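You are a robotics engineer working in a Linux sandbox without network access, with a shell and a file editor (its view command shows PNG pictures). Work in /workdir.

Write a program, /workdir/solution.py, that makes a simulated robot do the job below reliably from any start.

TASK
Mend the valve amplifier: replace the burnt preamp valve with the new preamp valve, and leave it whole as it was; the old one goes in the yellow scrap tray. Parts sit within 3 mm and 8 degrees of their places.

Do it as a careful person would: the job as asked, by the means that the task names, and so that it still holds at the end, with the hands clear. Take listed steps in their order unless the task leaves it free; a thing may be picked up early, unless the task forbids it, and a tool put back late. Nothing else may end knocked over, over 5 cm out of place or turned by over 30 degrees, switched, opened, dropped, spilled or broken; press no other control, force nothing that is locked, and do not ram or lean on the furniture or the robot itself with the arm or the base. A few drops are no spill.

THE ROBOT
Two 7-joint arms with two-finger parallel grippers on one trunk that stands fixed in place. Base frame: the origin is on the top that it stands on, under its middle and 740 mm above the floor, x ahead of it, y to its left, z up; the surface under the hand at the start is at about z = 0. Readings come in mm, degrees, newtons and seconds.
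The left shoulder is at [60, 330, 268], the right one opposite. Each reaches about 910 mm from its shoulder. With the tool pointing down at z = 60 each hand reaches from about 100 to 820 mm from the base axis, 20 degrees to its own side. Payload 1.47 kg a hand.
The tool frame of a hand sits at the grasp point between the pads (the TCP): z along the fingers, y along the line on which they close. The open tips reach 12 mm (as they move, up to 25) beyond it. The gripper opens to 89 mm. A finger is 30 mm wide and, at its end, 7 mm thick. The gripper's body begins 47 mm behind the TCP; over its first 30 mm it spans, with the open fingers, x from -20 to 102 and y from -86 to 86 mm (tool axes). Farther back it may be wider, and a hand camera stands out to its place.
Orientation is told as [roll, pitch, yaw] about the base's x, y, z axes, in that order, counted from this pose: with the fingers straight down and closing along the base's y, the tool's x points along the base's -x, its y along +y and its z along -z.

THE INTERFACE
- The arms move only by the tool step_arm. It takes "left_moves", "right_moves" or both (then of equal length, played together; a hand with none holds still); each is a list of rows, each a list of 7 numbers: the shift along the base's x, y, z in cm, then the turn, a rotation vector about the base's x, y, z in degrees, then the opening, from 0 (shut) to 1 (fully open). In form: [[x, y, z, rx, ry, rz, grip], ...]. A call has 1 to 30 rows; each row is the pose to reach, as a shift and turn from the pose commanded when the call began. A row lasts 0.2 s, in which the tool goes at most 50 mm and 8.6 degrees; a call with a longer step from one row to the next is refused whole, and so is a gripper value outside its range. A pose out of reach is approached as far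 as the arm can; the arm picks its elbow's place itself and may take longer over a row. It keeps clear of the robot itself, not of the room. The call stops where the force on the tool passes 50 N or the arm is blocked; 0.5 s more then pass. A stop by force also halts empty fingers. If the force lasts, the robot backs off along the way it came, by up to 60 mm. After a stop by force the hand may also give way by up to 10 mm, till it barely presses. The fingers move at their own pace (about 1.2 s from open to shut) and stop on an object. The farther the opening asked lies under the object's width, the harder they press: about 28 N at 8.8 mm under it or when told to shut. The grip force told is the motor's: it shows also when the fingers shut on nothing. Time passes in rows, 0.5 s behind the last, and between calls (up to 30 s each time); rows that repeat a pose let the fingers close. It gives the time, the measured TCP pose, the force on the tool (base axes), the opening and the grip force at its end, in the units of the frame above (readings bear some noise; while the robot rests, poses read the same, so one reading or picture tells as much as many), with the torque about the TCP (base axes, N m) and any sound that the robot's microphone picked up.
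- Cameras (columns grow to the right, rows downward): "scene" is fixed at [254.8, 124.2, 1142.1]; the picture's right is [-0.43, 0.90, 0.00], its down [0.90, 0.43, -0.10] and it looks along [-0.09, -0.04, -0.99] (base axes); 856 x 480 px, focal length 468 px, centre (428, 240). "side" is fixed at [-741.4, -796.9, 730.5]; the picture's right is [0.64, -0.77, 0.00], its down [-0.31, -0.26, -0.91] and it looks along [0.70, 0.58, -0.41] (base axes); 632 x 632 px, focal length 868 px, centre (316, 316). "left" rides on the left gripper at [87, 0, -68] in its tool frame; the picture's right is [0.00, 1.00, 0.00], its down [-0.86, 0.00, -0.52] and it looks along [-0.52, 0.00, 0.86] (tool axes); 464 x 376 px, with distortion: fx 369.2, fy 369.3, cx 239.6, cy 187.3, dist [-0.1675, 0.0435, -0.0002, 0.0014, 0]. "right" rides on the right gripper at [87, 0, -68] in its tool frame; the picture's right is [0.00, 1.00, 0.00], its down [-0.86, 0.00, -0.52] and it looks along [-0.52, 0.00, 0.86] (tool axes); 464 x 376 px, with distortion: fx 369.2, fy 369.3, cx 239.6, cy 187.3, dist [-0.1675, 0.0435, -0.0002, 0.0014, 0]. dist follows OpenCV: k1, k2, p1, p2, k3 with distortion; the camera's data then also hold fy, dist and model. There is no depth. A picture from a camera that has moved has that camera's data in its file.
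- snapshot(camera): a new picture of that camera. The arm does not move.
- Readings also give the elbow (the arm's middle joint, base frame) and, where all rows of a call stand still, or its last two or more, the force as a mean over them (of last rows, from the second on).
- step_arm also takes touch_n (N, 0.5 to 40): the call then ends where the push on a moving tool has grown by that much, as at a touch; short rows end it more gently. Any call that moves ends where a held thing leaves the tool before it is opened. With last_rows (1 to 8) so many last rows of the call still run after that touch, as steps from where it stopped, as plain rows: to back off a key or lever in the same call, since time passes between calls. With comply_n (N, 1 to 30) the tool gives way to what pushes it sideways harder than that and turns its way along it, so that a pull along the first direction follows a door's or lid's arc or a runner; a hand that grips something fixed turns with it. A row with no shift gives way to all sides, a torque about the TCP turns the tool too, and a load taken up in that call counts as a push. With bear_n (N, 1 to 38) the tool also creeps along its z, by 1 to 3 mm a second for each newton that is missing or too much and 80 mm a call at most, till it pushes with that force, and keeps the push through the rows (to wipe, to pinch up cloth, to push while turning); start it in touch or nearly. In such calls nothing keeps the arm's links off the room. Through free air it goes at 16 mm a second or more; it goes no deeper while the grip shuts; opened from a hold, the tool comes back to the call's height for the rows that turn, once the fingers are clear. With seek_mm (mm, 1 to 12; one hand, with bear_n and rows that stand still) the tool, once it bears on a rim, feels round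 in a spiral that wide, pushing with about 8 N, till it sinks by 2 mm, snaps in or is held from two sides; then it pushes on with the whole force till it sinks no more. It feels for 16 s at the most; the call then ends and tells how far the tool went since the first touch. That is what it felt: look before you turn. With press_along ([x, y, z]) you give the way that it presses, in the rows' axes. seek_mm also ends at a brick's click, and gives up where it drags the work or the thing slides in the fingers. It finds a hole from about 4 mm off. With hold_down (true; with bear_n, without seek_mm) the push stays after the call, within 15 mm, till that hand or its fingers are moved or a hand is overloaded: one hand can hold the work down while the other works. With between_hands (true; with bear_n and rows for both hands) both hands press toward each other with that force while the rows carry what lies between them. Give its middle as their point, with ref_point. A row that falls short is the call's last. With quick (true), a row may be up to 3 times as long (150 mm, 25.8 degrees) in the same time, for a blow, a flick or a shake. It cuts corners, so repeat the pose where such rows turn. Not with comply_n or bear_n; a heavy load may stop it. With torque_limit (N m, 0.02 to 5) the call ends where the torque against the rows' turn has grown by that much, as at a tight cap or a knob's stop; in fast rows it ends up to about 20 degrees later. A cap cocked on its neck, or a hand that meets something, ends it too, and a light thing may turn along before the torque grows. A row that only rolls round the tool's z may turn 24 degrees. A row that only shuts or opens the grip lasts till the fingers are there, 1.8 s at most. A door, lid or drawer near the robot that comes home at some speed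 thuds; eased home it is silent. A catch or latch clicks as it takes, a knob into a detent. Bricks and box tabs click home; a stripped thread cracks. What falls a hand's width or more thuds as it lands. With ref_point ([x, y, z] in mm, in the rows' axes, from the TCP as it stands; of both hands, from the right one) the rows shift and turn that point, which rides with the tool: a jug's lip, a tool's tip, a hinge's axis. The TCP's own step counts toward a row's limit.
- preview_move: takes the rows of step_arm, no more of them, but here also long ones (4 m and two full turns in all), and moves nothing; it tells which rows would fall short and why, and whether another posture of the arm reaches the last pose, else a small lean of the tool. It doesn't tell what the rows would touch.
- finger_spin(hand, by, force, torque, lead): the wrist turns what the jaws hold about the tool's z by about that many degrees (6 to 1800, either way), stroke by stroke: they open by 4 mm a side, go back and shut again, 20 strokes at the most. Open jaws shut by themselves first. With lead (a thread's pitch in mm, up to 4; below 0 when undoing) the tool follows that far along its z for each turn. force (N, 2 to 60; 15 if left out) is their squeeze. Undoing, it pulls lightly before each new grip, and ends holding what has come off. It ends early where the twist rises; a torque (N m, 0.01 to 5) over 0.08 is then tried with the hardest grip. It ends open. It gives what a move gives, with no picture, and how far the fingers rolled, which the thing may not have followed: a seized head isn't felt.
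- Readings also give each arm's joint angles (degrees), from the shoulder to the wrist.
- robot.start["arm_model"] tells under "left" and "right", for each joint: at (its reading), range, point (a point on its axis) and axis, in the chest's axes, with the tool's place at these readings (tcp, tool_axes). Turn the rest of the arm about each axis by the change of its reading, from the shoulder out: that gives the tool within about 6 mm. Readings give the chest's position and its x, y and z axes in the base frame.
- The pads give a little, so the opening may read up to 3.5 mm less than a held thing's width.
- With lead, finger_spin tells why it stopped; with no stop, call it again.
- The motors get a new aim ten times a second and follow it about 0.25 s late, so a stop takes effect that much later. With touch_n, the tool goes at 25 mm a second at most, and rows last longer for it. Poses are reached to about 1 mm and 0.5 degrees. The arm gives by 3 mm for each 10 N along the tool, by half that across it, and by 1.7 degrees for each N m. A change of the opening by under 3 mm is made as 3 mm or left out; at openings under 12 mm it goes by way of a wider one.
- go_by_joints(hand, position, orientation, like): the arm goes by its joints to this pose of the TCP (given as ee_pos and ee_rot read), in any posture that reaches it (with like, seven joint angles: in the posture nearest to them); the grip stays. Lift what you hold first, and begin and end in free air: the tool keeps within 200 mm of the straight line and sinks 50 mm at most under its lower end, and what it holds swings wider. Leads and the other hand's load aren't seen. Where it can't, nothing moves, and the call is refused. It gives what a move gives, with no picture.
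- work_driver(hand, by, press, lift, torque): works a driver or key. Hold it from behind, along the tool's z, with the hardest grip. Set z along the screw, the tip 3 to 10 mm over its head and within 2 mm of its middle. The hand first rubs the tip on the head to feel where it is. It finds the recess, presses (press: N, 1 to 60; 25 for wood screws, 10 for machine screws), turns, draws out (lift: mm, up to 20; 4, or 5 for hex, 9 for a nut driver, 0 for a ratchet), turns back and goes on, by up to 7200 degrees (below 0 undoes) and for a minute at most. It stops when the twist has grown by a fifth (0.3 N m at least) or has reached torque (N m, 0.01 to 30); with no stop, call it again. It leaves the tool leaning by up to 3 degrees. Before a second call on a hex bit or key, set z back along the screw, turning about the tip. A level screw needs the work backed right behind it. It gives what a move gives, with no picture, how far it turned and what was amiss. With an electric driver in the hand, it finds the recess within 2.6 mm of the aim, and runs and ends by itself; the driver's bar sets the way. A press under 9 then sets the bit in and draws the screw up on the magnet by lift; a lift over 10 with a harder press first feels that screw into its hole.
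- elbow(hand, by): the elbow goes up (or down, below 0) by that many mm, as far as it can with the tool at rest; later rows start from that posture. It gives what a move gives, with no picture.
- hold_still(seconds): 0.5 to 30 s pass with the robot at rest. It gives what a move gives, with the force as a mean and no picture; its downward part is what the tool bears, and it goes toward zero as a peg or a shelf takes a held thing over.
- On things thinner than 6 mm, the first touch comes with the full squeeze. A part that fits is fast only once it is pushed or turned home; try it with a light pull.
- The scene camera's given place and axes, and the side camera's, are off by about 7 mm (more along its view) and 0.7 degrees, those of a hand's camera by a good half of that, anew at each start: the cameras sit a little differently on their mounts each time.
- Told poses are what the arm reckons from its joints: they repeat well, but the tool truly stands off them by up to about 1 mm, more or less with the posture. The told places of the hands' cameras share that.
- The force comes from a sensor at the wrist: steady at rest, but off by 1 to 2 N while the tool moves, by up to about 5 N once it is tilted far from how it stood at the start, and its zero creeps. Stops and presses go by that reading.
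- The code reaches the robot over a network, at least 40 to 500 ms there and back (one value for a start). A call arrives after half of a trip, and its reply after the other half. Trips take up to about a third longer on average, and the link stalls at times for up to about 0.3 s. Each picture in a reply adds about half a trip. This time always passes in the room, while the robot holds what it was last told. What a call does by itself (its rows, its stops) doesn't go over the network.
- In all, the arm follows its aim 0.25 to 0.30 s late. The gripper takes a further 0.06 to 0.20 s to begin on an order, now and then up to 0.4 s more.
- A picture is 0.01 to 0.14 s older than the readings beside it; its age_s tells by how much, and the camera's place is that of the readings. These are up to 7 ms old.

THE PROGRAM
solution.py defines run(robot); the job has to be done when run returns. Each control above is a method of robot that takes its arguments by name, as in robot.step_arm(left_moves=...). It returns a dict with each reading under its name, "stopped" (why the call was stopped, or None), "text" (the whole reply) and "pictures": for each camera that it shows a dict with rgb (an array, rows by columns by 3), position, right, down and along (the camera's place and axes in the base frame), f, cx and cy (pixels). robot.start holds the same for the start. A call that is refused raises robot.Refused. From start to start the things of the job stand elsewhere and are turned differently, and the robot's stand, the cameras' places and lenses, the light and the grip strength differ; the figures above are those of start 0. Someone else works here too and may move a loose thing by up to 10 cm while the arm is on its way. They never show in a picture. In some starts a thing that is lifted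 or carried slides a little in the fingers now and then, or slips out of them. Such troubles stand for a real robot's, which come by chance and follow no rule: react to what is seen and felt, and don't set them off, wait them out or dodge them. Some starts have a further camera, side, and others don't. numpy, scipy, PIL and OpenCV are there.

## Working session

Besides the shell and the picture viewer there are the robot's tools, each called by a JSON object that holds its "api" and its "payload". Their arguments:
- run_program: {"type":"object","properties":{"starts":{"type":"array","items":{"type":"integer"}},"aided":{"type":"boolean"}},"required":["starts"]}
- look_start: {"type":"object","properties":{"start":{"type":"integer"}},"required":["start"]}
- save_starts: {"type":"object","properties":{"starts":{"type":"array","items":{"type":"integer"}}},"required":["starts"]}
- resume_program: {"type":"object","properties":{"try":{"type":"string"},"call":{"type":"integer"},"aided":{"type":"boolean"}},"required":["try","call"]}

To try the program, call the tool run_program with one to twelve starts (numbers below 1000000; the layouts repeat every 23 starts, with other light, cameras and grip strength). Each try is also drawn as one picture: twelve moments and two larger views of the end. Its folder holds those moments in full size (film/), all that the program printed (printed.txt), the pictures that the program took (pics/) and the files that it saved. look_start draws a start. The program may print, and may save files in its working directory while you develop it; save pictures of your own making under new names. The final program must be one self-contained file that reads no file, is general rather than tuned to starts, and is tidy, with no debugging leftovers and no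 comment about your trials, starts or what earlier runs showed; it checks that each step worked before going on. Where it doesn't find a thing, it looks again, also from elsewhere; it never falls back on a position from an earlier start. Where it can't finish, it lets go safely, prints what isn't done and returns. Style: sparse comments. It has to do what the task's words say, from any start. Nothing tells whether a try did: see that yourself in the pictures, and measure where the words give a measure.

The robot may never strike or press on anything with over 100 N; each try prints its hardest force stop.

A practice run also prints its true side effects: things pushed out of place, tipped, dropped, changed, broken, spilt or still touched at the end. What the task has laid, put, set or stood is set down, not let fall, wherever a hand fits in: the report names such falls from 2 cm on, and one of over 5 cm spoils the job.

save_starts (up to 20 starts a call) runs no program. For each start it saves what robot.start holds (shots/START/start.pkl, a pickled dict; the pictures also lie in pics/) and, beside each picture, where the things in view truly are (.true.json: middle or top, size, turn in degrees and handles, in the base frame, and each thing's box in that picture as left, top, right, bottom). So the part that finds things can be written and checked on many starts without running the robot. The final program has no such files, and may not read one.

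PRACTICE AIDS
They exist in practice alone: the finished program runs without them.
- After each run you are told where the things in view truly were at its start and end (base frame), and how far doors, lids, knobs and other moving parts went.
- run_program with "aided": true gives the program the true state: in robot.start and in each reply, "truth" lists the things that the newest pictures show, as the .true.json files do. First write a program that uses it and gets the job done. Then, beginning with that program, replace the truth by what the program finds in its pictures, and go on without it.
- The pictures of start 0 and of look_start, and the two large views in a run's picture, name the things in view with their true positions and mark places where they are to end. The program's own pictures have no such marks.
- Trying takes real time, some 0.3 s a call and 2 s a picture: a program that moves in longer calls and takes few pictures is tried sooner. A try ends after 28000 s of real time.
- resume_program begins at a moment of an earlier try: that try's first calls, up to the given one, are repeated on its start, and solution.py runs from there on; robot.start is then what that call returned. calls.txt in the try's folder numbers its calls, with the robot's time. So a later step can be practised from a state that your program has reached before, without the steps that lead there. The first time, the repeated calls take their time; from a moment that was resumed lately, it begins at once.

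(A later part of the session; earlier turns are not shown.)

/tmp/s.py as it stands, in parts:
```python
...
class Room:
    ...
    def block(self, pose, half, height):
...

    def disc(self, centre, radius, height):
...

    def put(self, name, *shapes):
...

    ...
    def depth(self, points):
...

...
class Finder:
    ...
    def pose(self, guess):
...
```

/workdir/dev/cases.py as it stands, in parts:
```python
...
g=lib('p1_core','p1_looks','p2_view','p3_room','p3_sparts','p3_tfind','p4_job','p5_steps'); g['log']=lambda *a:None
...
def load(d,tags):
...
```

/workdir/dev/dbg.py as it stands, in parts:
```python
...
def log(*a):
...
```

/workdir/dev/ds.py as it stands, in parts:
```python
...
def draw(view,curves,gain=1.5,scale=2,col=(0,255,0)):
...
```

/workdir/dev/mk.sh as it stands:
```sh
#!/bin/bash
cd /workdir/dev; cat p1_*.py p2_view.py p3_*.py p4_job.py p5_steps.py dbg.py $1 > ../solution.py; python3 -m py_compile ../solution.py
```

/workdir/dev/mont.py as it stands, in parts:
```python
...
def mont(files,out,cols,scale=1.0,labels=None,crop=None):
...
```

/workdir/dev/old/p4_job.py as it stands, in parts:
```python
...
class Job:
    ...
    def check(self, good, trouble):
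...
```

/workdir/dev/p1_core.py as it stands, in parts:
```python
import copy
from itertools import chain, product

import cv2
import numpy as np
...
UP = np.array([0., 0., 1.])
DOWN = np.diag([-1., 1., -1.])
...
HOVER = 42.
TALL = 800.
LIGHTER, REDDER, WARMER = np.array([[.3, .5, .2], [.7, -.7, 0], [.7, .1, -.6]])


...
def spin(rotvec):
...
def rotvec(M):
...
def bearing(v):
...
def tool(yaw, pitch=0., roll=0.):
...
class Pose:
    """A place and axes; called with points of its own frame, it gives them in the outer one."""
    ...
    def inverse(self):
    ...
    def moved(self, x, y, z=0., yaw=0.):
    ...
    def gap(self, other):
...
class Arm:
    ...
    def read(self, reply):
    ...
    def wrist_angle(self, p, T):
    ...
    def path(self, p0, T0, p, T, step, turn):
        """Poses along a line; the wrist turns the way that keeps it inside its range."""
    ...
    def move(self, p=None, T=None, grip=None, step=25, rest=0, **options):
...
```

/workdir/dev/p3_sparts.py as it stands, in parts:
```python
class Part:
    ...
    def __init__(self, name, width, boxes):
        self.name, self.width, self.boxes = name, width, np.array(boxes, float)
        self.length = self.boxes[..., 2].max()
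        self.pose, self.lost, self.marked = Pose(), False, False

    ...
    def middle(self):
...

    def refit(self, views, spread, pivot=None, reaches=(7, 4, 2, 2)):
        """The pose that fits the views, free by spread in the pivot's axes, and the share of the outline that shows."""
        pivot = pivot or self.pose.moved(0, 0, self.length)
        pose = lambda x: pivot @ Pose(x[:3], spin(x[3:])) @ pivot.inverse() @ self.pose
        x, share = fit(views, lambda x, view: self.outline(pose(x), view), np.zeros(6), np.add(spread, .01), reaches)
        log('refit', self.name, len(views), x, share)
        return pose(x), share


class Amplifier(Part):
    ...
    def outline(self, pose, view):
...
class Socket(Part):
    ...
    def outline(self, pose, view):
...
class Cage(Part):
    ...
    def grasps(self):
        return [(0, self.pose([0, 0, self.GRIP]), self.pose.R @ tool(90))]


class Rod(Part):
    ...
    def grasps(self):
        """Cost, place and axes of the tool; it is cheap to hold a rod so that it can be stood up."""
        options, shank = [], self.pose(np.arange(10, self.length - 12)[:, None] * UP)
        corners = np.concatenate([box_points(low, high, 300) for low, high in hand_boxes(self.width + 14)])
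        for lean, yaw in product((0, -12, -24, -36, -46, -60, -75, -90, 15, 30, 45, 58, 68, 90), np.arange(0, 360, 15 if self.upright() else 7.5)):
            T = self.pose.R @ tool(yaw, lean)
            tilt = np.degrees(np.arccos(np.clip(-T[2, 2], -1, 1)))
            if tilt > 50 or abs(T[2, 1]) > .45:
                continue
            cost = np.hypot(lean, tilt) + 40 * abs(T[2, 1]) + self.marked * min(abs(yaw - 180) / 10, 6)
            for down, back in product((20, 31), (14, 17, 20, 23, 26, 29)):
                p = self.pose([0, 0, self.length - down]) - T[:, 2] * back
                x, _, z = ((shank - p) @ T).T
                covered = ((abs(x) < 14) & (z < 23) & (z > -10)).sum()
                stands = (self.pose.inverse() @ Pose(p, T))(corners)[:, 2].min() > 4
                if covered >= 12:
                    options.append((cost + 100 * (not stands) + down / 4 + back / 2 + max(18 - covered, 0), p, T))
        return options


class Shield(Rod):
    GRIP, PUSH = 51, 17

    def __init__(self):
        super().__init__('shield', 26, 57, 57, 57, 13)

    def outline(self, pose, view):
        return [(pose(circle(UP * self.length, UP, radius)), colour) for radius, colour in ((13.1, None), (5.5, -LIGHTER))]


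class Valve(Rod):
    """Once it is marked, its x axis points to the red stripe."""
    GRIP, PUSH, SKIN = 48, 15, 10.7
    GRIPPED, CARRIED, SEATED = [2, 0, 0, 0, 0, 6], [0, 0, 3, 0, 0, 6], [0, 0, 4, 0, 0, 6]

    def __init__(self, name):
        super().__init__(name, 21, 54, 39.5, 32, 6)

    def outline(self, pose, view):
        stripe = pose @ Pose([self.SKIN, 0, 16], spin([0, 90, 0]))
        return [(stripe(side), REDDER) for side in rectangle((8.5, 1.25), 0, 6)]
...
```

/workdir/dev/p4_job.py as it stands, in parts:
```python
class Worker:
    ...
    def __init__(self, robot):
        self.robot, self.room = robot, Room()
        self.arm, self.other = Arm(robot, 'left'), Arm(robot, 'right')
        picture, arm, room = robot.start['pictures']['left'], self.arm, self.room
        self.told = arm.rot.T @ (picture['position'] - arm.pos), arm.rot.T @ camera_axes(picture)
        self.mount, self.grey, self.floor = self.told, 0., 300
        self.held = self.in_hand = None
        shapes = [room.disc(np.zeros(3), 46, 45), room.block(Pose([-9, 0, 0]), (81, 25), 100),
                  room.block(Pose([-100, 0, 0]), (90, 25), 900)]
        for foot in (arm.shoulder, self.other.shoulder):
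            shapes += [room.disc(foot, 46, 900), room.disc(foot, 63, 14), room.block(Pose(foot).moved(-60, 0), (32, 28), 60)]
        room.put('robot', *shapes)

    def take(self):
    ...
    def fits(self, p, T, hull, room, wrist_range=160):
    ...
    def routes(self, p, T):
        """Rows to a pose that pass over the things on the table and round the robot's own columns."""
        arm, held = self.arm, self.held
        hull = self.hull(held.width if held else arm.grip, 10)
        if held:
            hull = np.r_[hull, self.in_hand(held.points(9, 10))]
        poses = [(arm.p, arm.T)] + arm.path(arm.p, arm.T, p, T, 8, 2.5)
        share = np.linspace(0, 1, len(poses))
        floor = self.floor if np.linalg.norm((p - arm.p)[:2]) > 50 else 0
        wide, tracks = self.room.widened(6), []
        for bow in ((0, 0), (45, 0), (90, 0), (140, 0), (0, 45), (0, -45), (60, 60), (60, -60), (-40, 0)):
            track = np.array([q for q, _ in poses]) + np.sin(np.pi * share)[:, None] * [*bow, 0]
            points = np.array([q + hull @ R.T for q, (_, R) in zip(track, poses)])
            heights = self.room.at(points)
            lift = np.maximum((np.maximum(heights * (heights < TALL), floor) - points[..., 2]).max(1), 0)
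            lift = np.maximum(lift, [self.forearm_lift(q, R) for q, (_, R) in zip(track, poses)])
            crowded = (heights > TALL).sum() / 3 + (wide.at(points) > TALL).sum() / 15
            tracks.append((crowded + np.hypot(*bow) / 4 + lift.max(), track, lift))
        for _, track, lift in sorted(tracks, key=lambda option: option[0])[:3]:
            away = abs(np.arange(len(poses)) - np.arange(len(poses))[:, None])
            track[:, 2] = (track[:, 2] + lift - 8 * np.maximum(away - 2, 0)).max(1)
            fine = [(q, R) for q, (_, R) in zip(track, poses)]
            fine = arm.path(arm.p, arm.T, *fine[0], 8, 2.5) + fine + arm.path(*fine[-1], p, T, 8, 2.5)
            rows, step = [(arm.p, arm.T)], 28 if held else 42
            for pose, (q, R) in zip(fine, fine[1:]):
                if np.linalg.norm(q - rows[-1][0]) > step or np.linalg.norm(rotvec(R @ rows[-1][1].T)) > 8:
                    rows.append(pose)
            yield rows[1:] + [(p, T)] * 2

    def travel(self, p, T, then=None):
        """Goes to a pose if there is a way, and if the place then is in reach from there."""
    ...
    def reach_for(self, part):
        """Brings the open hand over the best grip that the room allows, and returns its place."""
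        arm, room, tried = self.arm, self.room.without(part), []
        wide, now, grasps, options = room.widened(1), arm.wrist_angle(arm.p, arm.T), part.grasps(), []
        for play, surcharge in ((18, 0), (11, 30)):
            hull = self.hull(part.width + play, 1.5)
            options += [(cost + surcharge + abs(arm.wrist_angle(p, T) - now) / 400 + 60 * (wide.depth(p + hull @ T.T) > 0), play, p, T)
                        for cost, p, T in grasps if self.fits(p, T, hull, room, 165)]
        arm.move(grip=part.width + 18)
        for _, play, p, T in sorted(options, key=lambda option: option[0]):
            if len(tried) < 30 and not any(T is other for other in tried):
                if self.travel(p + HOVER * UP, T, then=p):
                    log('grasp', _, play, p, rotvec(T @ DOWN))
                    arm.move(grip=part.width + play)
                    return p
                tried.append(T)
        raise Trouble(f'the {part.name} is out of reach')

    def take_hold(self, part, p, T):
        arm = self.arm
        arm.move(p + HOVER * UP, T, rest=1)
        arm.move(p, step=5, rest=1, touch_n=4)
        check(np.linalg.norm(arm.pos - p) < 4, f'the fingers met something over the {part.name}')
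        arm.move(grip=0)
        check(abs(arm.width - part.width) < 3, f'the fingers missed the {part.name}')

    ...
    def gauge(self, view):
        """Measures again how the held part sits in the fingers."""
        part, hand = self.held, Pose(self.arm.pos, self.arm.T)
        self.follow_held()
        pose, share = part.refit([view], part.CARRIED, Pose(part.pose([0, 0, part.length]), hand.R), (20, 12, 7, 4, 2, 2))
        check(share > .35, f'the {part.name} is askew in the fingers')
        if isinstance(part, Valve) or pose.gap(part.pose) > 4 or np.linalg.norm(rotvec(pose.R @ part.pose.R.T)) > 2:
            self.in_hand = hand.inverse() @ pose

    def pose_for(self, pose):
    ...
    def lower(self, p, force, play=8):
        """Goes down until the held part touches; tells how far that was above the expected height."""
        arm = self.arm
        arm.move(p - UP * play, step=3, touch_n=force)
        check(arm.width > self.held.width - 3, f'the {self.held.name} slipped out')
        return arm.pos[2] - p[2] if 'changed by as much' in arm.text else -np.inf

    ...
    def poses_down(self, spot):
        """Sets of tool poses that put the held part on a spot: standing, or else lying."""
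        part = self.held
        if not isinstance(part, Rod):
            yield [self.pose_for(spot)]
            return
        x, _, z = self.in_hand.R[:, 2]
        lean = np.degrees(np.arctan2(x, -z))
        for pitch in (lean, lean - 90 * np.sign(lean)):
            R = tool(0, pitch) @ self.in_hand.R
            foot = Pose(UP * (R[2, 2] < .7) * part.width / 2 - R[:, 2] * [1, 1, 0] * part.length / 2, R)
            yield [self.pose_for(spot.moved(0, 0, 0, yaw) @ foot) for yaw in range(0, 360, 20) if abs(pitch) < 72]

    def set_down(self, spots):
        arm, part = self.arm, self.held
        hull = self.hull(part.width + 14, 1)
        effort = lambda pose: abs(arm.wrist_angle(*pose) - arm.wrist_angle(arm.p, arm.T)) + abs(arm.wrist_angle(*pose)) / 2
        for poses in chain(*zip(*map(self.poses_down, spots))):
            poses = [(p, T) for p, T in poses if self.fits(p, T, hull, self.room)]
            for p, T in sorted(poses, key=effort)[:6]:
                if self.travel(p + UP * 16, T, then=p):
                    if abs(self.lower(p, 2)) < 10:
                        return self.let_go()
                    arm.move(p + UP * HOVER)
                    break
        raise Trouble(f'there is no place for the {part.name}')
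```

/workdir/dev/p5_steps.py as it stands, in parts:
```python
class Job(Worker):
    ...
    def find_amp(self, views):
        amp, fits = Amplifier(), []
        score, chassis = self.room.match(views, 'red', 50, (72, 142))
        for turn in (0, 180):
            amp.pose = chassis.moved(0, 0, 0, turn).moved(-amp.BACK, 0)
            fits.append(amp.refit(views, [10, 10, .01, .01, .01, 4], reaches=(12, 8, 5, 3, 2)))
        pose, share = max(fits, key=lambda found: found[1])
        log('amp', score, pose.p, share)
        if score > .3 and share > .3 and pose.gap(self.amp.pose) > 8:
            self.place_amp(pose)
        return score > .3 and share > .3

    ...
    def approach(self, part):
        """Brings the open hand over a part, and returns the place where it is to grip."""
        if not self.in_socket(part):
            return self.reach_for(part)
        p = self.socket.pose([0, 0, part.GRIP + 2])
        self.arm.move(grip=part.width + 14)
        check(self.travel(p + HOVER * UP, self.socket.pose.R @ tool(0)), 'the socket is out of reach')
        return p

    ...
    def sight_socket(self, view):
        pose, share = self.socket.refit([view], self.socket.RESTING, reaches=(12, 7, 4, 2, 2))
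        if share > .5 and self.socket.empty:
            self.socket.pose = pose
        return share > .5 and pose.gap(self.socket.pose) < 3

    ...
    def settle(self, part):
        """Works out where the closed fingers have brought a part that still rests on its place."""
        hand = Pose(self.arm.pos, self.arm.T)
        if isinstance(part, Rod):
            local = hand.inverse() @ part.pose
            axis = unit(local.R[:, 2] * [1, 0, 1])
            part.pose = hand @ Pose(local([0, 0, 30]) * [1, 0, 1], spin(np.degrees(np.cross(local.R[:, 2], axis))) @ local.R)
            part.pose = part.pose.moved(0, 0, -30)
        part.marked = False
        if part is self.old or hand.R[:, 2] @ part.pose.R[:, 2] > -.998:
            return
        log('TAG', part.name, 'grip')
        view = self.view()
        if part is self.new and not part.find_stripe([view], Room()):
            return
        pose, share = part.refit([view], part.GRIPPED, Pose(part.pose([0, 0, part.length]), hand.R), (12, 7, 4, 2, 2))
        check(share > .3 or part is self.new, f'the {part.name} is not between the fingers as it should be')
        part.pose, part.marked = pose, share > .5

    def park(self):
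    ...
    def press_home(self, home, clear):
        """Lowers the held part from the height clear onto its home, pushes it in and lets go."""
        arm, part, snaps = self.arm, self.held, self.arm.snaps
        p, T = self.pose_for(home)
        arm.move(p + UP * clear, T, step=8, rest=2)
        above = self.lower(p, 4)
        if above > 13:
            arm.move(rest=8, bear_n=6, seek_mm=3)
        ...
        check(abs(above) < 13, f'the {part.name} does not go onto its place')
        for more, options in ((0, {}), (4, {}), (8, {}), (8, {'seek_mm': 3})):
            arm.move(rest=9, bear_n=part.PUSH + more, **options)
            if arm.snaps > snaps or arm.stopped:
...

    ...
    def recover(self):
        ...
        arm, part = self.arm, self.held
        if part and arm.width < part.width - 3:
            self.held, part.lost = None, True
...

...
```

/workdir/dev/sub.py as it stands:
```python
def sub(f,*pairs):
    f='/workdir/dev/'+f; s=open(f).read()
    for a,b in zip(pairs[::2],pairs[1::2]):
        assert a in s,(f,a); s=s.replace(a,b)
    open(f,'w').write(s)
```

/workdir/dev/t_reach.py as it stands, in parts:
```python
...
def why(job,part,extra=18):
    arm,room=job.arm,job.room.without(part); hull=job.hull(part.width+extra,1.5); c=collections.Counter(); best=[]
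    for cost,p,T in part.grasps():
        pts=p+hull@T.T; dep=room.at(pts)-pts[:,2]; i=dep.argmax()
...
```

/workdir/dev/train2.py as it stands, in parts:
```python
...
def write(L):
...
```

```bash
cd /workdir/dev; cp p*.py old/; python3 - <<'E'
from sub import sub
sub('p4_job.py',"""        shapes = [room.disc(np.zeros(3), 46, 45), room.block(Pose([-9, 0, 0]), (81, 25), 100),
                  room.block(Pose([-100, 0, 0]), (90, 25), 900)]
        for foot in (arm.shoulder, self.other.shoulder):
            shapes += [room.disc(foot, 46, 900), room.disc(foot, 63, 14), room.block(Pose(foot).moved(-60, 0), (32, 28), 60)]
        room.put('robot', *shapes)
""","""        columns = [room.disc(foot - [back, 0, 0], 63 - back / 3, 900)
                   for foot, back in product((arm.shoulder, self.other.shoulder), (0, 45))]
        room.put('robot', *columns, room.disc(np.zeros(3), 46, 45), room.block(Pose([-9, 0, 0]), (81, 25), 100),
                 room.block(Pose([-100, 0, 0]), (90, 25), 900))
""",
"self.hull(held.width if held else arm.grip, 10)","self.hull(held.span if held else arm.grip, 10)",
"arm.path(arm.p, arm.T, p, T, 8, 2.5)\n        share","arm.path(arm.p, arm.T, p, T, np.clip(np.linalg.norm(p - arm.p) / 24, .1, 8), 2.5)\n        share",
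"((0, 0), (45, 0), (90, 0), (140, 0), (0, 45), (0, -45), (60, 60), (60, -60), (-40, 0))","((0, 0), (45, 0), (90, 0), (140, 0), (0, 45), (0, 110), (0, -45), (60, 60), (60, -60), (-40, 0))",
"""        for play, surcharge in ((18, 0), (11, 30)):
            hull = self.hull(part.width + play, 1.5)
            options += [(cost + surcharge + abs(arm.wrist_angle(p, T) - now) / 400 + 60 * (wide.depth(p + hull @ T.T) > 0), play, p, T)
                        for cost, p, T in grasps if self.fits(p, T, hull, room, 165)]
        arm.move(grip=part.width + 18)
        for _, play, p, T in sorted(options, key=lambda option: option[0]):
            if len(tried) < 30 and not any(T is other for other in tried):
                if self.travel(p + HOVER * UP, T, then=p):
                    log('grasp', _, play, p, rotvec(T @ DOWN))
                    arm.move(grip=part.width + play)
                    return p
                tried.append(T)
""","""        for span, (play, surcharge) in product({grasp[1] for grasp in grasps}, ((18, 0), (11, 30))):
            hull = self.hull(span + play, 1.5)
            for cost, width, p, T in grasps:
                if width == span and self.fits(p, T, hull, room, 165):
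                    cost += surcharge + abs(arm.wrist_angle(p, T) - now) / 400 + 60 * (wide.depth(p + hull @ T.T) > 0)
                    options.append((cost, span, span + play, p, T))
        for _, part.span, opening, p, T in sorted(options, key=lambda option: option[0]):
            if len(tried) < 30 and (opening, id(T)) not in tried:
                tried.append((opening, id(T)))
                if opening != arm.grip:
                    arm.move(grip=opening)
                if self.travel(p + HOVER * UP, T, then=p):
                    log('grasp', _, opening, p, rotvec(T @ DOWN))
                    return p
""",
"check(abs(arm.width - part.width) < 3,","check(abs(arm.width - part.span) < 3,",
"arm.move(grip=part.width + 14)\n        self.held, part.lost","arm.move(grip=part.span + 14)\n        self.held, part.lost",
"self.held.width - 3","self.held.span - 3",
"hull = self.hull(part.width + 14, 1)","hull = self.hull(part.span + 14, 1)",
"for pitch in (lean, lean - 90 * np.sign(lean)):","for pitch in (lean, lean - 90 * np.sign(lean)) if part.span == part.width else [0]:")
sub('p3_sparts.py',"self.name, self.width, self.boxes = name, width, np.array(boxes, float)","self.name, self.width, self.span, self.boxes = name, width, width, np.array(boxes, float)",
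"return [(0, self.pose([0, 0, self.GRIP]),","return [(0, self.width, self.pose([0, 0, self.GRIP]),",
"Cost, place and axes of the tool;","Cost, width, place and axes of each grip;",
"max(18 - covered, 0), p, T))\n","""max(18 - covered, 0), self.width, p, T))
        for turn, lean in product((90, -90), (0, 10, -10, 20, -20, 30, -30)) if abs(self.pose.R[2, 2]) < .2 else ():
            T = tool(bearing(self.pose.R[:, 2]) + turn, lean)
            options += [(240 + abs(lean) + back, self.length, self.middle() - T[:, 2] * back, T) for back in (15, 17, 19)]
""",
"GRIP, PUSH = 51, 17","GRIP, PUSH = 51, 20","GRIP, PUSH, SKIN = 48, 15,","GRIP, PUSH, SKIN = 48, 16,")
sub('p5_steps.py',"""        p = self.socket.pose([0, 0, part.GRIP + 2])
""","""        p, part.span = self.socket.pose([0, 0, part.GRIP + 2]), part.width
""","        if isinstance(part, Rod):\n            local","        if isinstance(part, Rod) and part.span == part.width:\n            local",
"arm.width < part.width - 3","arm.width < part.span - 3",
"""        check(share > .3 or part is self.new, f'the {part.name} is not between the fingers as it should be')
        part.pose, part.marked = pose, share > .5
""","""        if share > .3:
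            part.pose, part.marked = pose, share > .5
""",
"((0, {}), (4, {}), (8, {}), (8, {'seek_mm': 3}))","((0, {}), (3, {}), (6, {}), (6, {'seek_mm': 3}))")
E
rm /tmp/cache_*.pkl; sed -i 's/for cost,p,T in part.grasps():/for cost,span,p,T in part.grasps():\n        hull=job.hull(span+extra,1.5)/' t_reach.py; OMP_NUM_THREADS=1 python3 t_reach.py | cut -c1-200; grep -h "refit cage 1" /workdir/runs/01[5-9]_*/log.txt /workdir/runs/020*/log.txt | awk -F']' '{print $2}' | awk '{print $1}' | tr '\n' ' '
```

```text
019_start64 new valve [24.1, -217.7, 0, 185.3, 90]
18 {(0, 1, 0): 431, (1, 1, 0): 21}
   (1, 3.1, 231, (0, 1, 0), [-18.0, -28.0, 26.0], [21.0, -193.0, -3.0], -165, 97, [2.0, -34.0, -171.0], [40.0, -207.0, 32.0])
   (1, 3.1, 231, (0, 1, 0), [-18.0, 28.0, 26.0], [56.0, -189.0, -3.0], -165, -83, [-22.0, -1.0, 5.0], [40.0, -207.0, 32.0])
10 {(0, 1, 0): 429, (0, 0, 0): 2, (1, 1, 0): 16, (1, 0, 0): 5}
   (0, 0.0, 225, (0, 0, 0), [9.0, -24.0, 26.0], [47.0, -193.0, 1.0], -195, 97, [1.0, -23.0, -173.0], [40.0, -210.0, 33.0])
   (0, 0.0, 225, (0, 0, 0), [-18.0, 24.0, 26.0], [56.0, -192.0, 1.0], -195, -83, [-15.0, -1.0, 5.0], [40.0, -210.0, 33.0])
019_start60 new valve [305, -8, 0, 171, 90]
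18 {(0, 1, 1): 115, (0, 1, 0): 337}
   (1, 0.5, 204, (0, 1, 0), [-18.0, 28.0, 26.0], [301.0, -35.0, -0.0], -117, 43, [-23.0, -9.0, 168.0], [315.0, -13.0, 33.0])
   (1, 3.4, 197, (0, 1, 0), [-18.0, 28.0, 26.0], [291.0, -33.0, -3.0], -107, 44, [-23.0, -9.0, 168.0], [305.0, -11.0, 30.0])
10 {(0, 1, 1): 115, (0, 1, 0): 337}
   (1, 0.4, 204, (0, 1, 0), [-18.0, 24.0, 26.0], [302.0, -31.0, -0.0], -117, 43, [-23.0, -9.0, 168.0], [315.0, -13.0, 33.0])
   (1, 3.3, 197, (0, 1, 0), [-18.0, 24.0, 26.0], [292.0, -29.0, -3.0], -107, 44, [-23.0, -9.0, 168.0], [305.0, -11.0, 30.0])
019_start62 new valve [345, -275.8, 0, 287, 90]
18 {(1, 1, 0): 359, (0, 1, 0): 67, (0, 0, 0): 26}
   (0, 0.0, 255, (0, 0, 0), [-18.0, 34.0, 19.0], [348.0, -226.0, 6.0], -166, -98, [0.0, 0.0, 17.0], [341.0, -264.0, 26.0])
   (0, 0.0, 255, (0, 0, 0), [-18.0, 34.0, 19.0], [335.0, -302.0, 6.0], -166, 82, [-0.0, -0.0, -163.0], [341.0, -264.0, 25.0])
10 {(1, 1, 0): 359, (0, 1, 0): 75, (0, 0, 0): 18}
   (0, 0.0, 255, (0, 0, 0), [-18.0, 30.0, 22.0], [349.0, -230.0, 4.0], -166, -98, [0.0, 0.0, 17.0], [341.0, -264.0, 26.0])
   (0, 0.0, 255, (0, 0, 0), [-18.0, 30.0, 22.0], [334.0, -298.0, 4.0], -166, 82, [-0.0, -0.0, -163.0], [341.0, -264.0, 25.0])
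019_start63 new valve [273, -245.7, 0, 171, 90]
18 {(0, 1, 0): 422, (0, 0, 0): 24, (1, 1, 0): 6}
   (0, 0.0, 255, (0, 0, 0), [-18.0, 34.0, 19.0], [317.0, -270.0, 6.0], -163, 150, [-0.0, -0.0, -99.0], [285.0, -248.0, 26.0])
   (0, 0.0, 255, (0, 0, 0), [-18.0, 34.0, 19.0], [254.0, -225.0, 6.0], -163, -30, [0.0, 0.0, 81.0], [285.0, -248.0, 26.0])
10 {(0, 1, 0): 420, (0, 0, 0): 26, (1, 1, 0): 6}
   (0, 0.0, 211, (0, 0, 0), [9.0, -24.0, 26.0], [291.0, -225.0, 1.0], -160, 60, [1.0, 11.0, 171.0], [279.0, -244.0, 30.0])
   (0, 0.0, 211, (0, 0, 0), [-18.0, 24.0, 26.0], [299.0, -226.0, 1.0], -160, -120, [-7.0, 1.0, -9.0], [279.0, -244.0, 30.0])
019_start67 new valve [247.9, -79.5, 0, 114, 90]
18 {(0, 1, 0): 208, (0, 1, 1): 39, (1, 1, 1): 49, (1, 1, 0): 156}
   (1, 97.3, 228, (0, 1, 0), [-18.0, 18.0, 26.0], [227.0, -76.0, 15.0], -185, -2, [15.0, 22.0, 112.0], [258.0, -81.0, 32.0])
   (1, 97.3, 231, (0, 1, 0), [-18.0, 18.0, 26.0], [231.0, -86.0, 15.0], -185, -2, [15.0, 22.0, 112.0], [263.0, -91.0, 32.0])
10 {(0, 1, 0): 208, (0, 1, 1): 39, (1, 1, 1): 49, (1, 1, 0): 156}
   (1, 97.3, 231, (0, 1, 0), [-18.0, 19.0, 26.0], [230.0, -86.0, 15.0], -185, -2, [15.0, 22.0, 112.0], [263.0, -91.0, 32.0])
   (1, 99.3, 228, (0, 1, 0), [-18.0, 14.0, 26.0], [230.0, -74.0, 13.0], -185, -2, [15.0, 22.0, 112.0], [258.0, -81.0, 32.0])
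0.8 0.45 0.76 0.51 0.62 0.56 0.58 0.88 0.84 0.49 0.89 0.6 0.96 0.43 0.59 0.96 0.82 0.6 0.83 0.35 0.88 0.54 0.89 0.56 0.9 0.52 0.85 0.56 0.91 0.58 0.88 0.57 0.75 0.37 0.78 0.62 0.85 0.53 0.86 0.58 0.95 0.64 0.62 0.91 0.77 0.42 0.83 0.32 0.54 0.94 0.89 0.43 0.32 0.97 0.56 0.5 0.92 
```

```bash
cd /workdir/dev; python3 - <<'E'
from sub import sub
sub('p3_sparts.py',"(z < 23)","(z < 21.5)")
sub('p4_job.py',"""self.fits(p, T, hull, room, 165):
                    cost += surcharge + abs(arm.wrist_angle(p, T) - now) / 400 + 60 * (wide.depth(p + hull @ T.T) > 0)
                    options.append((cost, span, span + play, p, T))""","""self.fits(p, T, hull, room, 178):
                    wrist, tight = arm.wrist_angle(p, T), wide.depth(p + hull @ T.T) > 0
                    cost += surcharge + abs(wrist - now) / 400 + 50 * (abs(wrist) > 165) + 60 * tight
                    options.append((cost, span, span + play, p, T))""")
E
grep -H "refit cage 1" /workdir/runs/020*/log.txt | cut -c14-150; python3 - <<'E'
from cases import *
globals().update({k:v for k,v in g.items() if k!='log'})
ims=[];labs=[]
for d in ['020_start2','020_start5','020_start19']:
    V=load(d,['cage_grip','cage_up'])
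    for v in V[-2:]:
        t=v.info['t']['valve cage']; c=Cage(); c.pose=Pose(np.array(t['centre'])-[0,0,55.]).moved(0,0,0,t['yaw']+90)
        pose,share=c.refit([v],c.CARRIED,Pose(c.pose([0,0,110]),v.T),(20,12,7,4,2,2))
        ims.append(draw(v,[x for x,_ in c.outline(pose,v)],2.2,1)); labs.append(d+v.info['tag']+' %.2f'%share); print(t['centre'],t['yaw'],t['tilt'],(pose([0,0,55])).round(1),rotvec(pose.R).round(1))
mont(ims,'/tmp/m1.png',3,1,labs)
E
```

```text
/020_start18/log.txt:refit cage 1 [ 1.52 -1.07  0.    0.   -0.    0.6 ] 0.85 | T [135.0, 20.0, 115.0] -90.0 0
/020_start18/log.txt:refit cage 1 [ 0.27  0.11  0.   -0.   -0.    0.6 ] 0.53 | T [135.0, 20.0, 115.0] -90.0 0
/020_start19/log.txt:refit cage 1 [ 0.03 -0.05 -0.   -0.   -0.    0.34] 0.86 | T [135.0, 20.0, 115.0] -90.0 0
/020_start19/log.txt:refit cage 1 [-0.22 -0.05  0.    0.    0.    0.14] 0.58 | T [135.0, 20.0, 115.0] -90.0 0
/020_start19/log.txt:refit cage 1 [ 0.12  0.3   0.   -0.   -0.    0.31] 0.95 | T [294.0, 483.0, 55.0] -90.0 0
/020_start19/log.txt:refit cage 1 [-0.12  0.12  0.   -0.    0.   -0.03] 0.64 | T [294.0, 483.0, 55.0] -90.0 0
/020_start19/log.txt:refit cage 1 [-0.34  0.05  0.27 -0.39  0.44 -0.07] 0.62 | T [135.0, 20.0, 216.0] -90.0 0
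/020_start19/log.txt:refit cage 1 [ 0.19  0.28 -0.38  0.   -0.    0.23] 0.91 | T [135.0, 20.0, 115.0] -90.0 0
/020_start2/log.txt:refit cage 1 [-0.53 -0.53 -0.   -0.    0.   -0.07] 0.77 | T [135.0, 70.0, 115.0] -90.0 0
/020_start2/log.txt:refit cage 1 [ 0.01  0.14  0.   -0.    0.   -0.15] 0.42 | T [135.0, 70.0, 115.0] -90.0 0
/020_start2/log.txt:refit cage 1 [-0.4  -0.39 -0.   -0.    0.   -0.14] 0.83 | T [254.0, 531.0, 55.0] -90.0 0
/020_start2/log.txt:refit cage 1 [-0.08  0.05  0.   -0.   -0.    0.21] 0.32 | T [254.0, 531.0, 55.0] -90.0 0
/020_start2/log.txt:refit cage 1 [-0.06 -0.07 -0.08  0.43  2.1  -1.09] 0.54 | T [135.0, 71.0, 214.0] -90.0 0
/020_start2/log.txt:refit cage 1 [-0.03  0.29 -0.26 -0.    0.    0.29] 0.94 | T [135.0, 70.0, 115.0] -90.0 0
/020_start5/log.txt:refit cage 1 [-0.08  0.11 -0.   -0.    0.   -0.08] 0.89 | T [135.0, 20.0, 115.0] -90.0 0
/020_start5/log.txt:refit cage 1 [-0.23  0.12  0.   -0.   -0.    0.21] 0.43 | T [135.0, 20.0, 115.0] -90.0 0
/020_start5/log.txt:refit cage 1 [-0.04 -7.67 -0.   -0.    0.   -1.18] 0.32 | T [287.0, 492.0, 55.0] -90.0 0
/020_start5/log.txt:refit cage 1 [ 0.51  0.2  -0.   -0.   -0.    0.02] 0.97 | T [287.0, 492.0, 55.0] -90.0 0
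/020_start5/log.txt:refit cage 1 [ 0.13 -0.03  0.    0.   -0.   -0.13] 0.56 | T [287.0, 492.0, 55.0] -90.0 0
/020_start5/log.txt:refit cage 1 [ 0.33 -0.09 -0.9   0.48  2.73 -1.47] 0.5 | T [135.0, 20.0, 215.0] -90.0 0
/020_start5/log.txt:refit cage 1 [-0.06  0.24  0.01  0.    0.   -0.02] 0.92 | T [135.0, 20.0, 115.0] -90.0 0
[254.0, 531.0, 55.0] -90.0 0 [254.1 531.1  53.9] [-0.2 -0.1  0.3]
[135.0, 71.0, 214.0] -90.0 0 [136.   68.5 214.4] [-2.2 -0.9  1.6]
[287.0, 492.0, 55.0] -90.0 0 [287.6 492.2  54.3] [-0.3 -0.5  0.4]
[135.0, 20.0, 215.0] -90.0 0 [134.9  20.4 213.7] [0.2 0.1 0.3]
[294.0, 483.0, 55.0] -90.0 0 [294.5 483.2  54.4] [-0.3 -0.5  0.4]
[135.0, 20.0, 216.0] -90.0 0 [135.   20.4 214.9] [-0.4  0.   0. ]
```

View /tmp/m1.png

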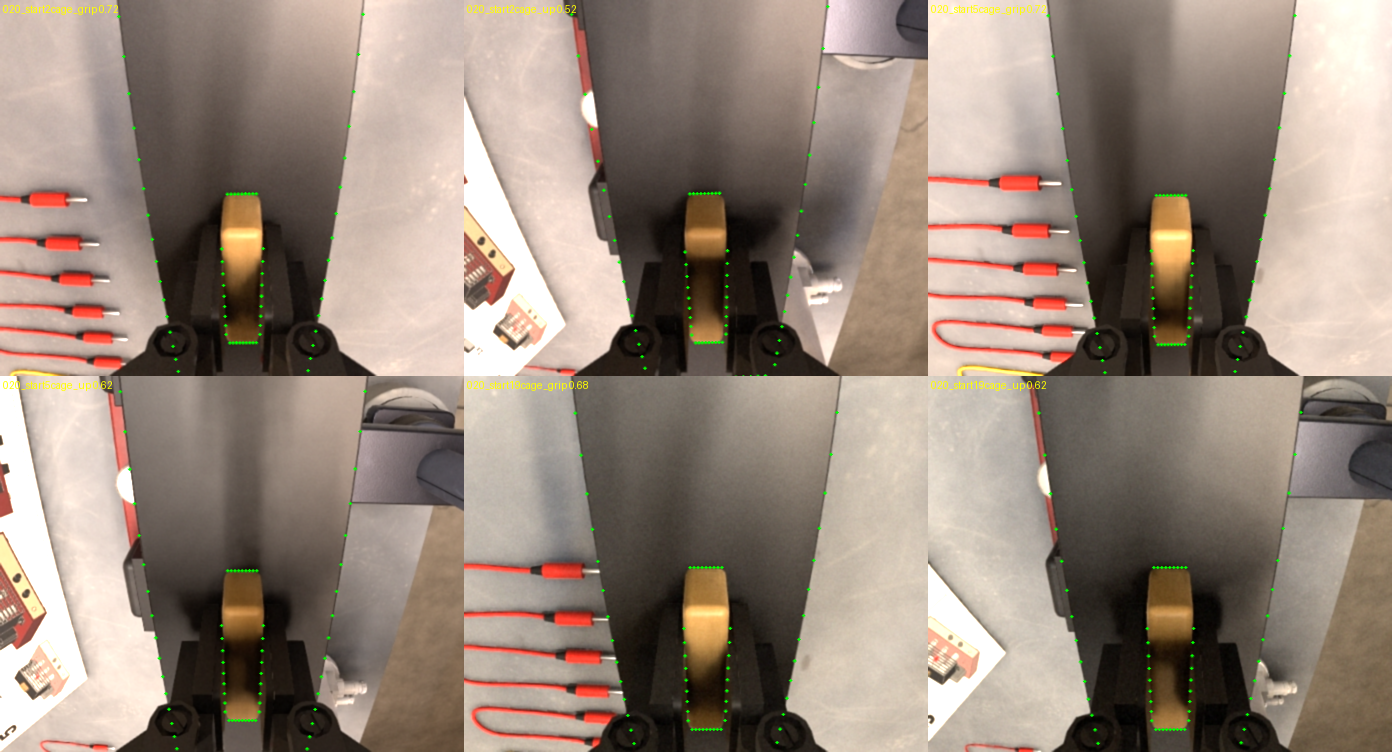

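```bash
cd /workdir/dev; cat > t_gauge.py <<'E'
from cases import *
globals().update({k:v for k,v in g.items() if k!='log'})
import glob
np.set_printoptions(precision=1,suppress=True)
rng=np.random.default_rng(0)
for d in sorted(x.split('/')[-1] for x in glob.glob('/workdir/runs/0*') if x.split('/')[-1]>'015' and glob.glob(x+'/*_up.png')):
  for P,nm,tag,h in((Cage,'valve cage','cage',55),(Shield,'valve shield','shield',28.5)):
    V=load(d,[tag+'_grip',tag+'_up'])
    for a,b in zip(V,V[1:]):
        if not b.info['tag'].endswith('up') or nm not in a.info['t'] or nm not in b.info['t']: continue
        t=a.info['t'][nm]; c=P(); c.pose=Pose([*t['centre'][:2],0]).moved(0,0,0,t['yaw']+90)
        c.pose,s0=c.refit([a],np.add(c.GRIPPED,[0,.5,0,0,0,0]),Pose(c.pose([0,0,c.length]),a.T),(12,7,4,2,2))
        c.pose=Pose(b.p,b.T)@Pose(a.p,a.T).inverse()@c.pose; prior=c.pose
        piv=Pose(c.pose([0,0,c.length]),b.T)
        still=c.refit([b],[.3,.3,.5,.1,.1,.3],piv,(3,2))[1]
        out=[]
        for reaches in ((20,12,7,4,2,2),(7,4,2,2)):
            pose,share=c.refit([b],c.CARRIED,piv,reaches); out.append(f'{share:.2f} {pose.p-prior.p} {rotvec(pose.R@prior.R.T)}')
        t=b.info['t'].get(nm)
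        print(d[:3],d[9:],tag,'grip %.2f still %.2f |'%(s0,still),*out,'| T',(np.array(t['centre'])-prior([0,0,h])),t['yaw'],t['tilt'])
        if tag=='cage' and '-s' in sys.argv:
          for k in range(4):
            x=rng.normal(size=6)*[1.5,0,2,0,4,0]; c.pose=piv@Pose(x[:3],spin(x[3:]))@piv.inverse()@prior
            still=c.refit([b],[.3,.3,.5,.1,.1,.3],piv,(3,2))[1]; pose,share=c.refit([b],c.CARRIED,piv,(20,12,7,4,2,2))
            print('     slide',c.pose.p-prior.p,'still %.2f moved %.2f'%(still,share),pose.p-prior.p)
E
OMP_NUM_THREADS=1 python3 t_gauge.py -s
```

```text
016 1 cage grip 0.62 still 0.54 | 0.56 [-0.1 -1.3 -0.4] [-0.9  0.1  0.3] 0.56 [-0.1 -1.4 -0.3] [-1.   0.   0.3] | T [ 0.2 -0.1 -0.4] -90.0 0
     slide [ 0.   3.9 -1.2] still 0.30 moved 0.56 [-0.1 -1.4 -0.3]
     slide [0.  2.8 1.5] still 0.32 moved 0.58 [-0.2 -1.3 -0.3]
     slide [0.  7.7 2.6] still 0.18 moved 0.61 [-0.1 -1.1 -0.4]
     slide [0.  4.5 0.4] still 0.34 moved 0.58 [-0.1 -1.4 -0.3]
016 1 shield grip 0.92 still 0.90 | 0.95 [-1.6 -0.2  0.4] [-0.2  1.1  0. ] 0.98 [-1.7 -0.2  0.4] [-0.2  1.1  0. ] | T [ 0.7 -0.   0.5] 90.0 0
016 19 cage grip 0.51 still 0.60 | 0.58 [ 0.2 -0.  -0.6] [-0.2 -0.1 -0.1] 0.58 [ 0.2 -0.  -0.6] [-0.2 -0.1 -0.1] | T [-0.3  0.2  0.1] -90.0 0
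     slide [-0.   2.2  1.5] still 0.32 moved 0.58 [ 0.1 -0.  -0.6]
     slide [-0.  -0.1  0.3] still 0.47 moved 0.58 [ 0.2 -0.  -0.7]
     slide [-0.  10.6 -1.1] still 0.27 moved 0.58 [ 0.1  0.  -0.7]
     slide [  0.  -13.2   0. ] still 0.11 moved 0.58 [ 0.1 -0.1 -0.6]
016 19 shield grip 0.84 still 0.84 | 0.92 [-2.3 -0.2  0.8] [-0.1  1.3 -0. ] 0.94 [-2.3 -0.2  0.8] [-0.1  1.3 -0. ] | T [ 0.9 -0.4  0. ] 90.0 0
020 19 cage grip 0.54 still 0.62 | 0.64 [-0.2 -0.3 -0.5] [-0.4  0.1  0.1] 0.64 [-0.2 -0.3 -0.6] [-0.4  0.1  0.1] | T [ 0.  -0.3  0.6] -90.0 0
     slide [-0.  -2.7 -0.7] still 0.30 moved 0.62 [-0.2 -0.2 -0.5]
     slide [-0.  11.  -0.5] still 0.10 moved 0.62 [-0.1 -0.2 -0.6]
     slide [-0.  -1.9 -3.5] still 0.10 moved 0.64 [-0.1 -0.2 -0.6]
     slide [-0.  -2.8 -1.3] still 0.32 moved 0.62 [-0.2 -0.2 -0.5]
020 19 shield grip 0.94 still 0.87 | 0.94 [-2.3 -0.1  0.8] [-0.1  1.3 -0. ] 0.94 [-2.3 -0.1  0.8] [-0.1  1.3 -0. ] | T [ 0.8  0.2 -0.1] -90.0 0
020 2 cage grip 0.38 still 0.60 | 0.50 [ 0.6 -5.   0.7] [-2.5 -0.3  1.1] 0.62 [-0.5  0.3 -0.9] [-0.1  0.3  0.3] | T [-0.7  0.1  0.1] -90.0 0
     slide [-0.   3.6 -3.5] still 0.08 moved 0.62 [-0.5  0.3 -0.9]
     slide [-0.   2.8 -0.3] still 0.40 moved 0.50 [ 0.6 -5.   0.7]
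     slide [-0.   7.7 -1. ] still 0.14 moved 0.52 [ 0.3 -4.4  0.4]
     slide [ 0.  -1.5  0.9] still 0.53 moved 0.50 [ 0.6 -5.1  0.7]
020 2 shield grip 0.95 still 0.84 | 0.98 [-2.   0.   0.5] [0.1 1.4 0. ] 1.00 [-2.   0.   0.5] [0.  1.4 0. ] | T [1.6 0.1 0.6] -90.0 0
020 5 cage grip 0.58 still 0.54 | 0.50 [ 0.6 -5.8  1. ] [-2.8 -0.3  1.4] 0.62 [-0.  -0.3 -0.7] [-0.3 -0.  -0. ] | T [0.1 0.2 0.4] -90.0 0
     slide [ 0.  -4.1  2.7] still 0.14 moved 0.56 [ 0.8 -6.   1.1]
     slide [-0.   5.7 -1.6] still 0.32 moved 0.62 [ 0.2  0.6 -0.9]
     slide [-0.   4.   1.2] still 0.36 moved 0.58 [ 0.4  0.7 -1.1]
     slide [ 0.  -7.5 -2.7] still 0.14 moved 0.64 [ 0.2  0.7 -0.9]
020 5 shield grip 0.93 still 0.98 | 1.00 [-2.  -0.   0.6] [-0.   1.2 -0. ] 1.00 [-2.  -0.   0.6] [-0.   1.2 -0. ] | T [ 0.8 -0.1  0.7] -90.0 0
```

```bash
cd /workdir/dev; python3 - <<'E'
from sub import sub
sub('p4_job.py',"""        pose, share = part.refit([view], part.CARRIED, Pose(part.pose([0, 0, part.length]), hand.R), (20, 12, 7, 4, 2, 2))
        check(share > .35, f'the {part.name} is askew in the fingers')
        if isinstance(part, Valve) or pose.gap(part.pose) > 4 or np.linalg.norm(rotvec(pose.R @ part.pose.R.T)) > 2:
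            self.in_hand = hand.inverse() @ pose
""","""        pivot = Pose(part.pose([0, 0, part.length]), hand.R)
        unmoved = part.refit([view], np.divide(part.CARRIED, 6), pivot, (3, 2))[1]
        pose, share = max((part.refit([view], part.CARRIED, pivot, reaches) for reaches in (NEAR, FAR)), key=itemgetter(1))
        check(share > .35, f'the {part.name} is askew in the fingers')
        slid = pose.gap(part.pose) > 3.5 or np.linalg.norm(rotvec(pose.R @ part.pose.R.T)) > 2
        if isinstance(part, Valve) or (slid and share > unmoved + .1):
            self.in_hand = hand.inverse() @ pose
""")
sub('p1_core.py',"from itertools import chain, product\n","from itertools import chain, product\nfrom operator import itemgetter\n",
"TALL = 800.\n","TALL = 800.\nNEAR, WIDE, FAR = (7, 4, 2, 2), (12, 7, 4, 2, 2), (20, 12, 7, 4, 2, 2)\n")
import re
for f in 'p2_view p3_sparts p4_job p5_steps'.split():
    s=open(f+'.py').read()
    s=s.replace('(20, 12, 7, 4, 2, 2)','FAR').replace('(12, 7, 4, 2, 2)','WIDE').replace('(7, 4, 2, 2)','NEAR').replace('key=lambda option: option[0]','key=itemgetter(0)').replace('key=lambda found: found[1]','key=itemgetter(1)')
    open(f+'.py','w').write(s)
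E
./mk.sh ""
```

```text
(no output)
```

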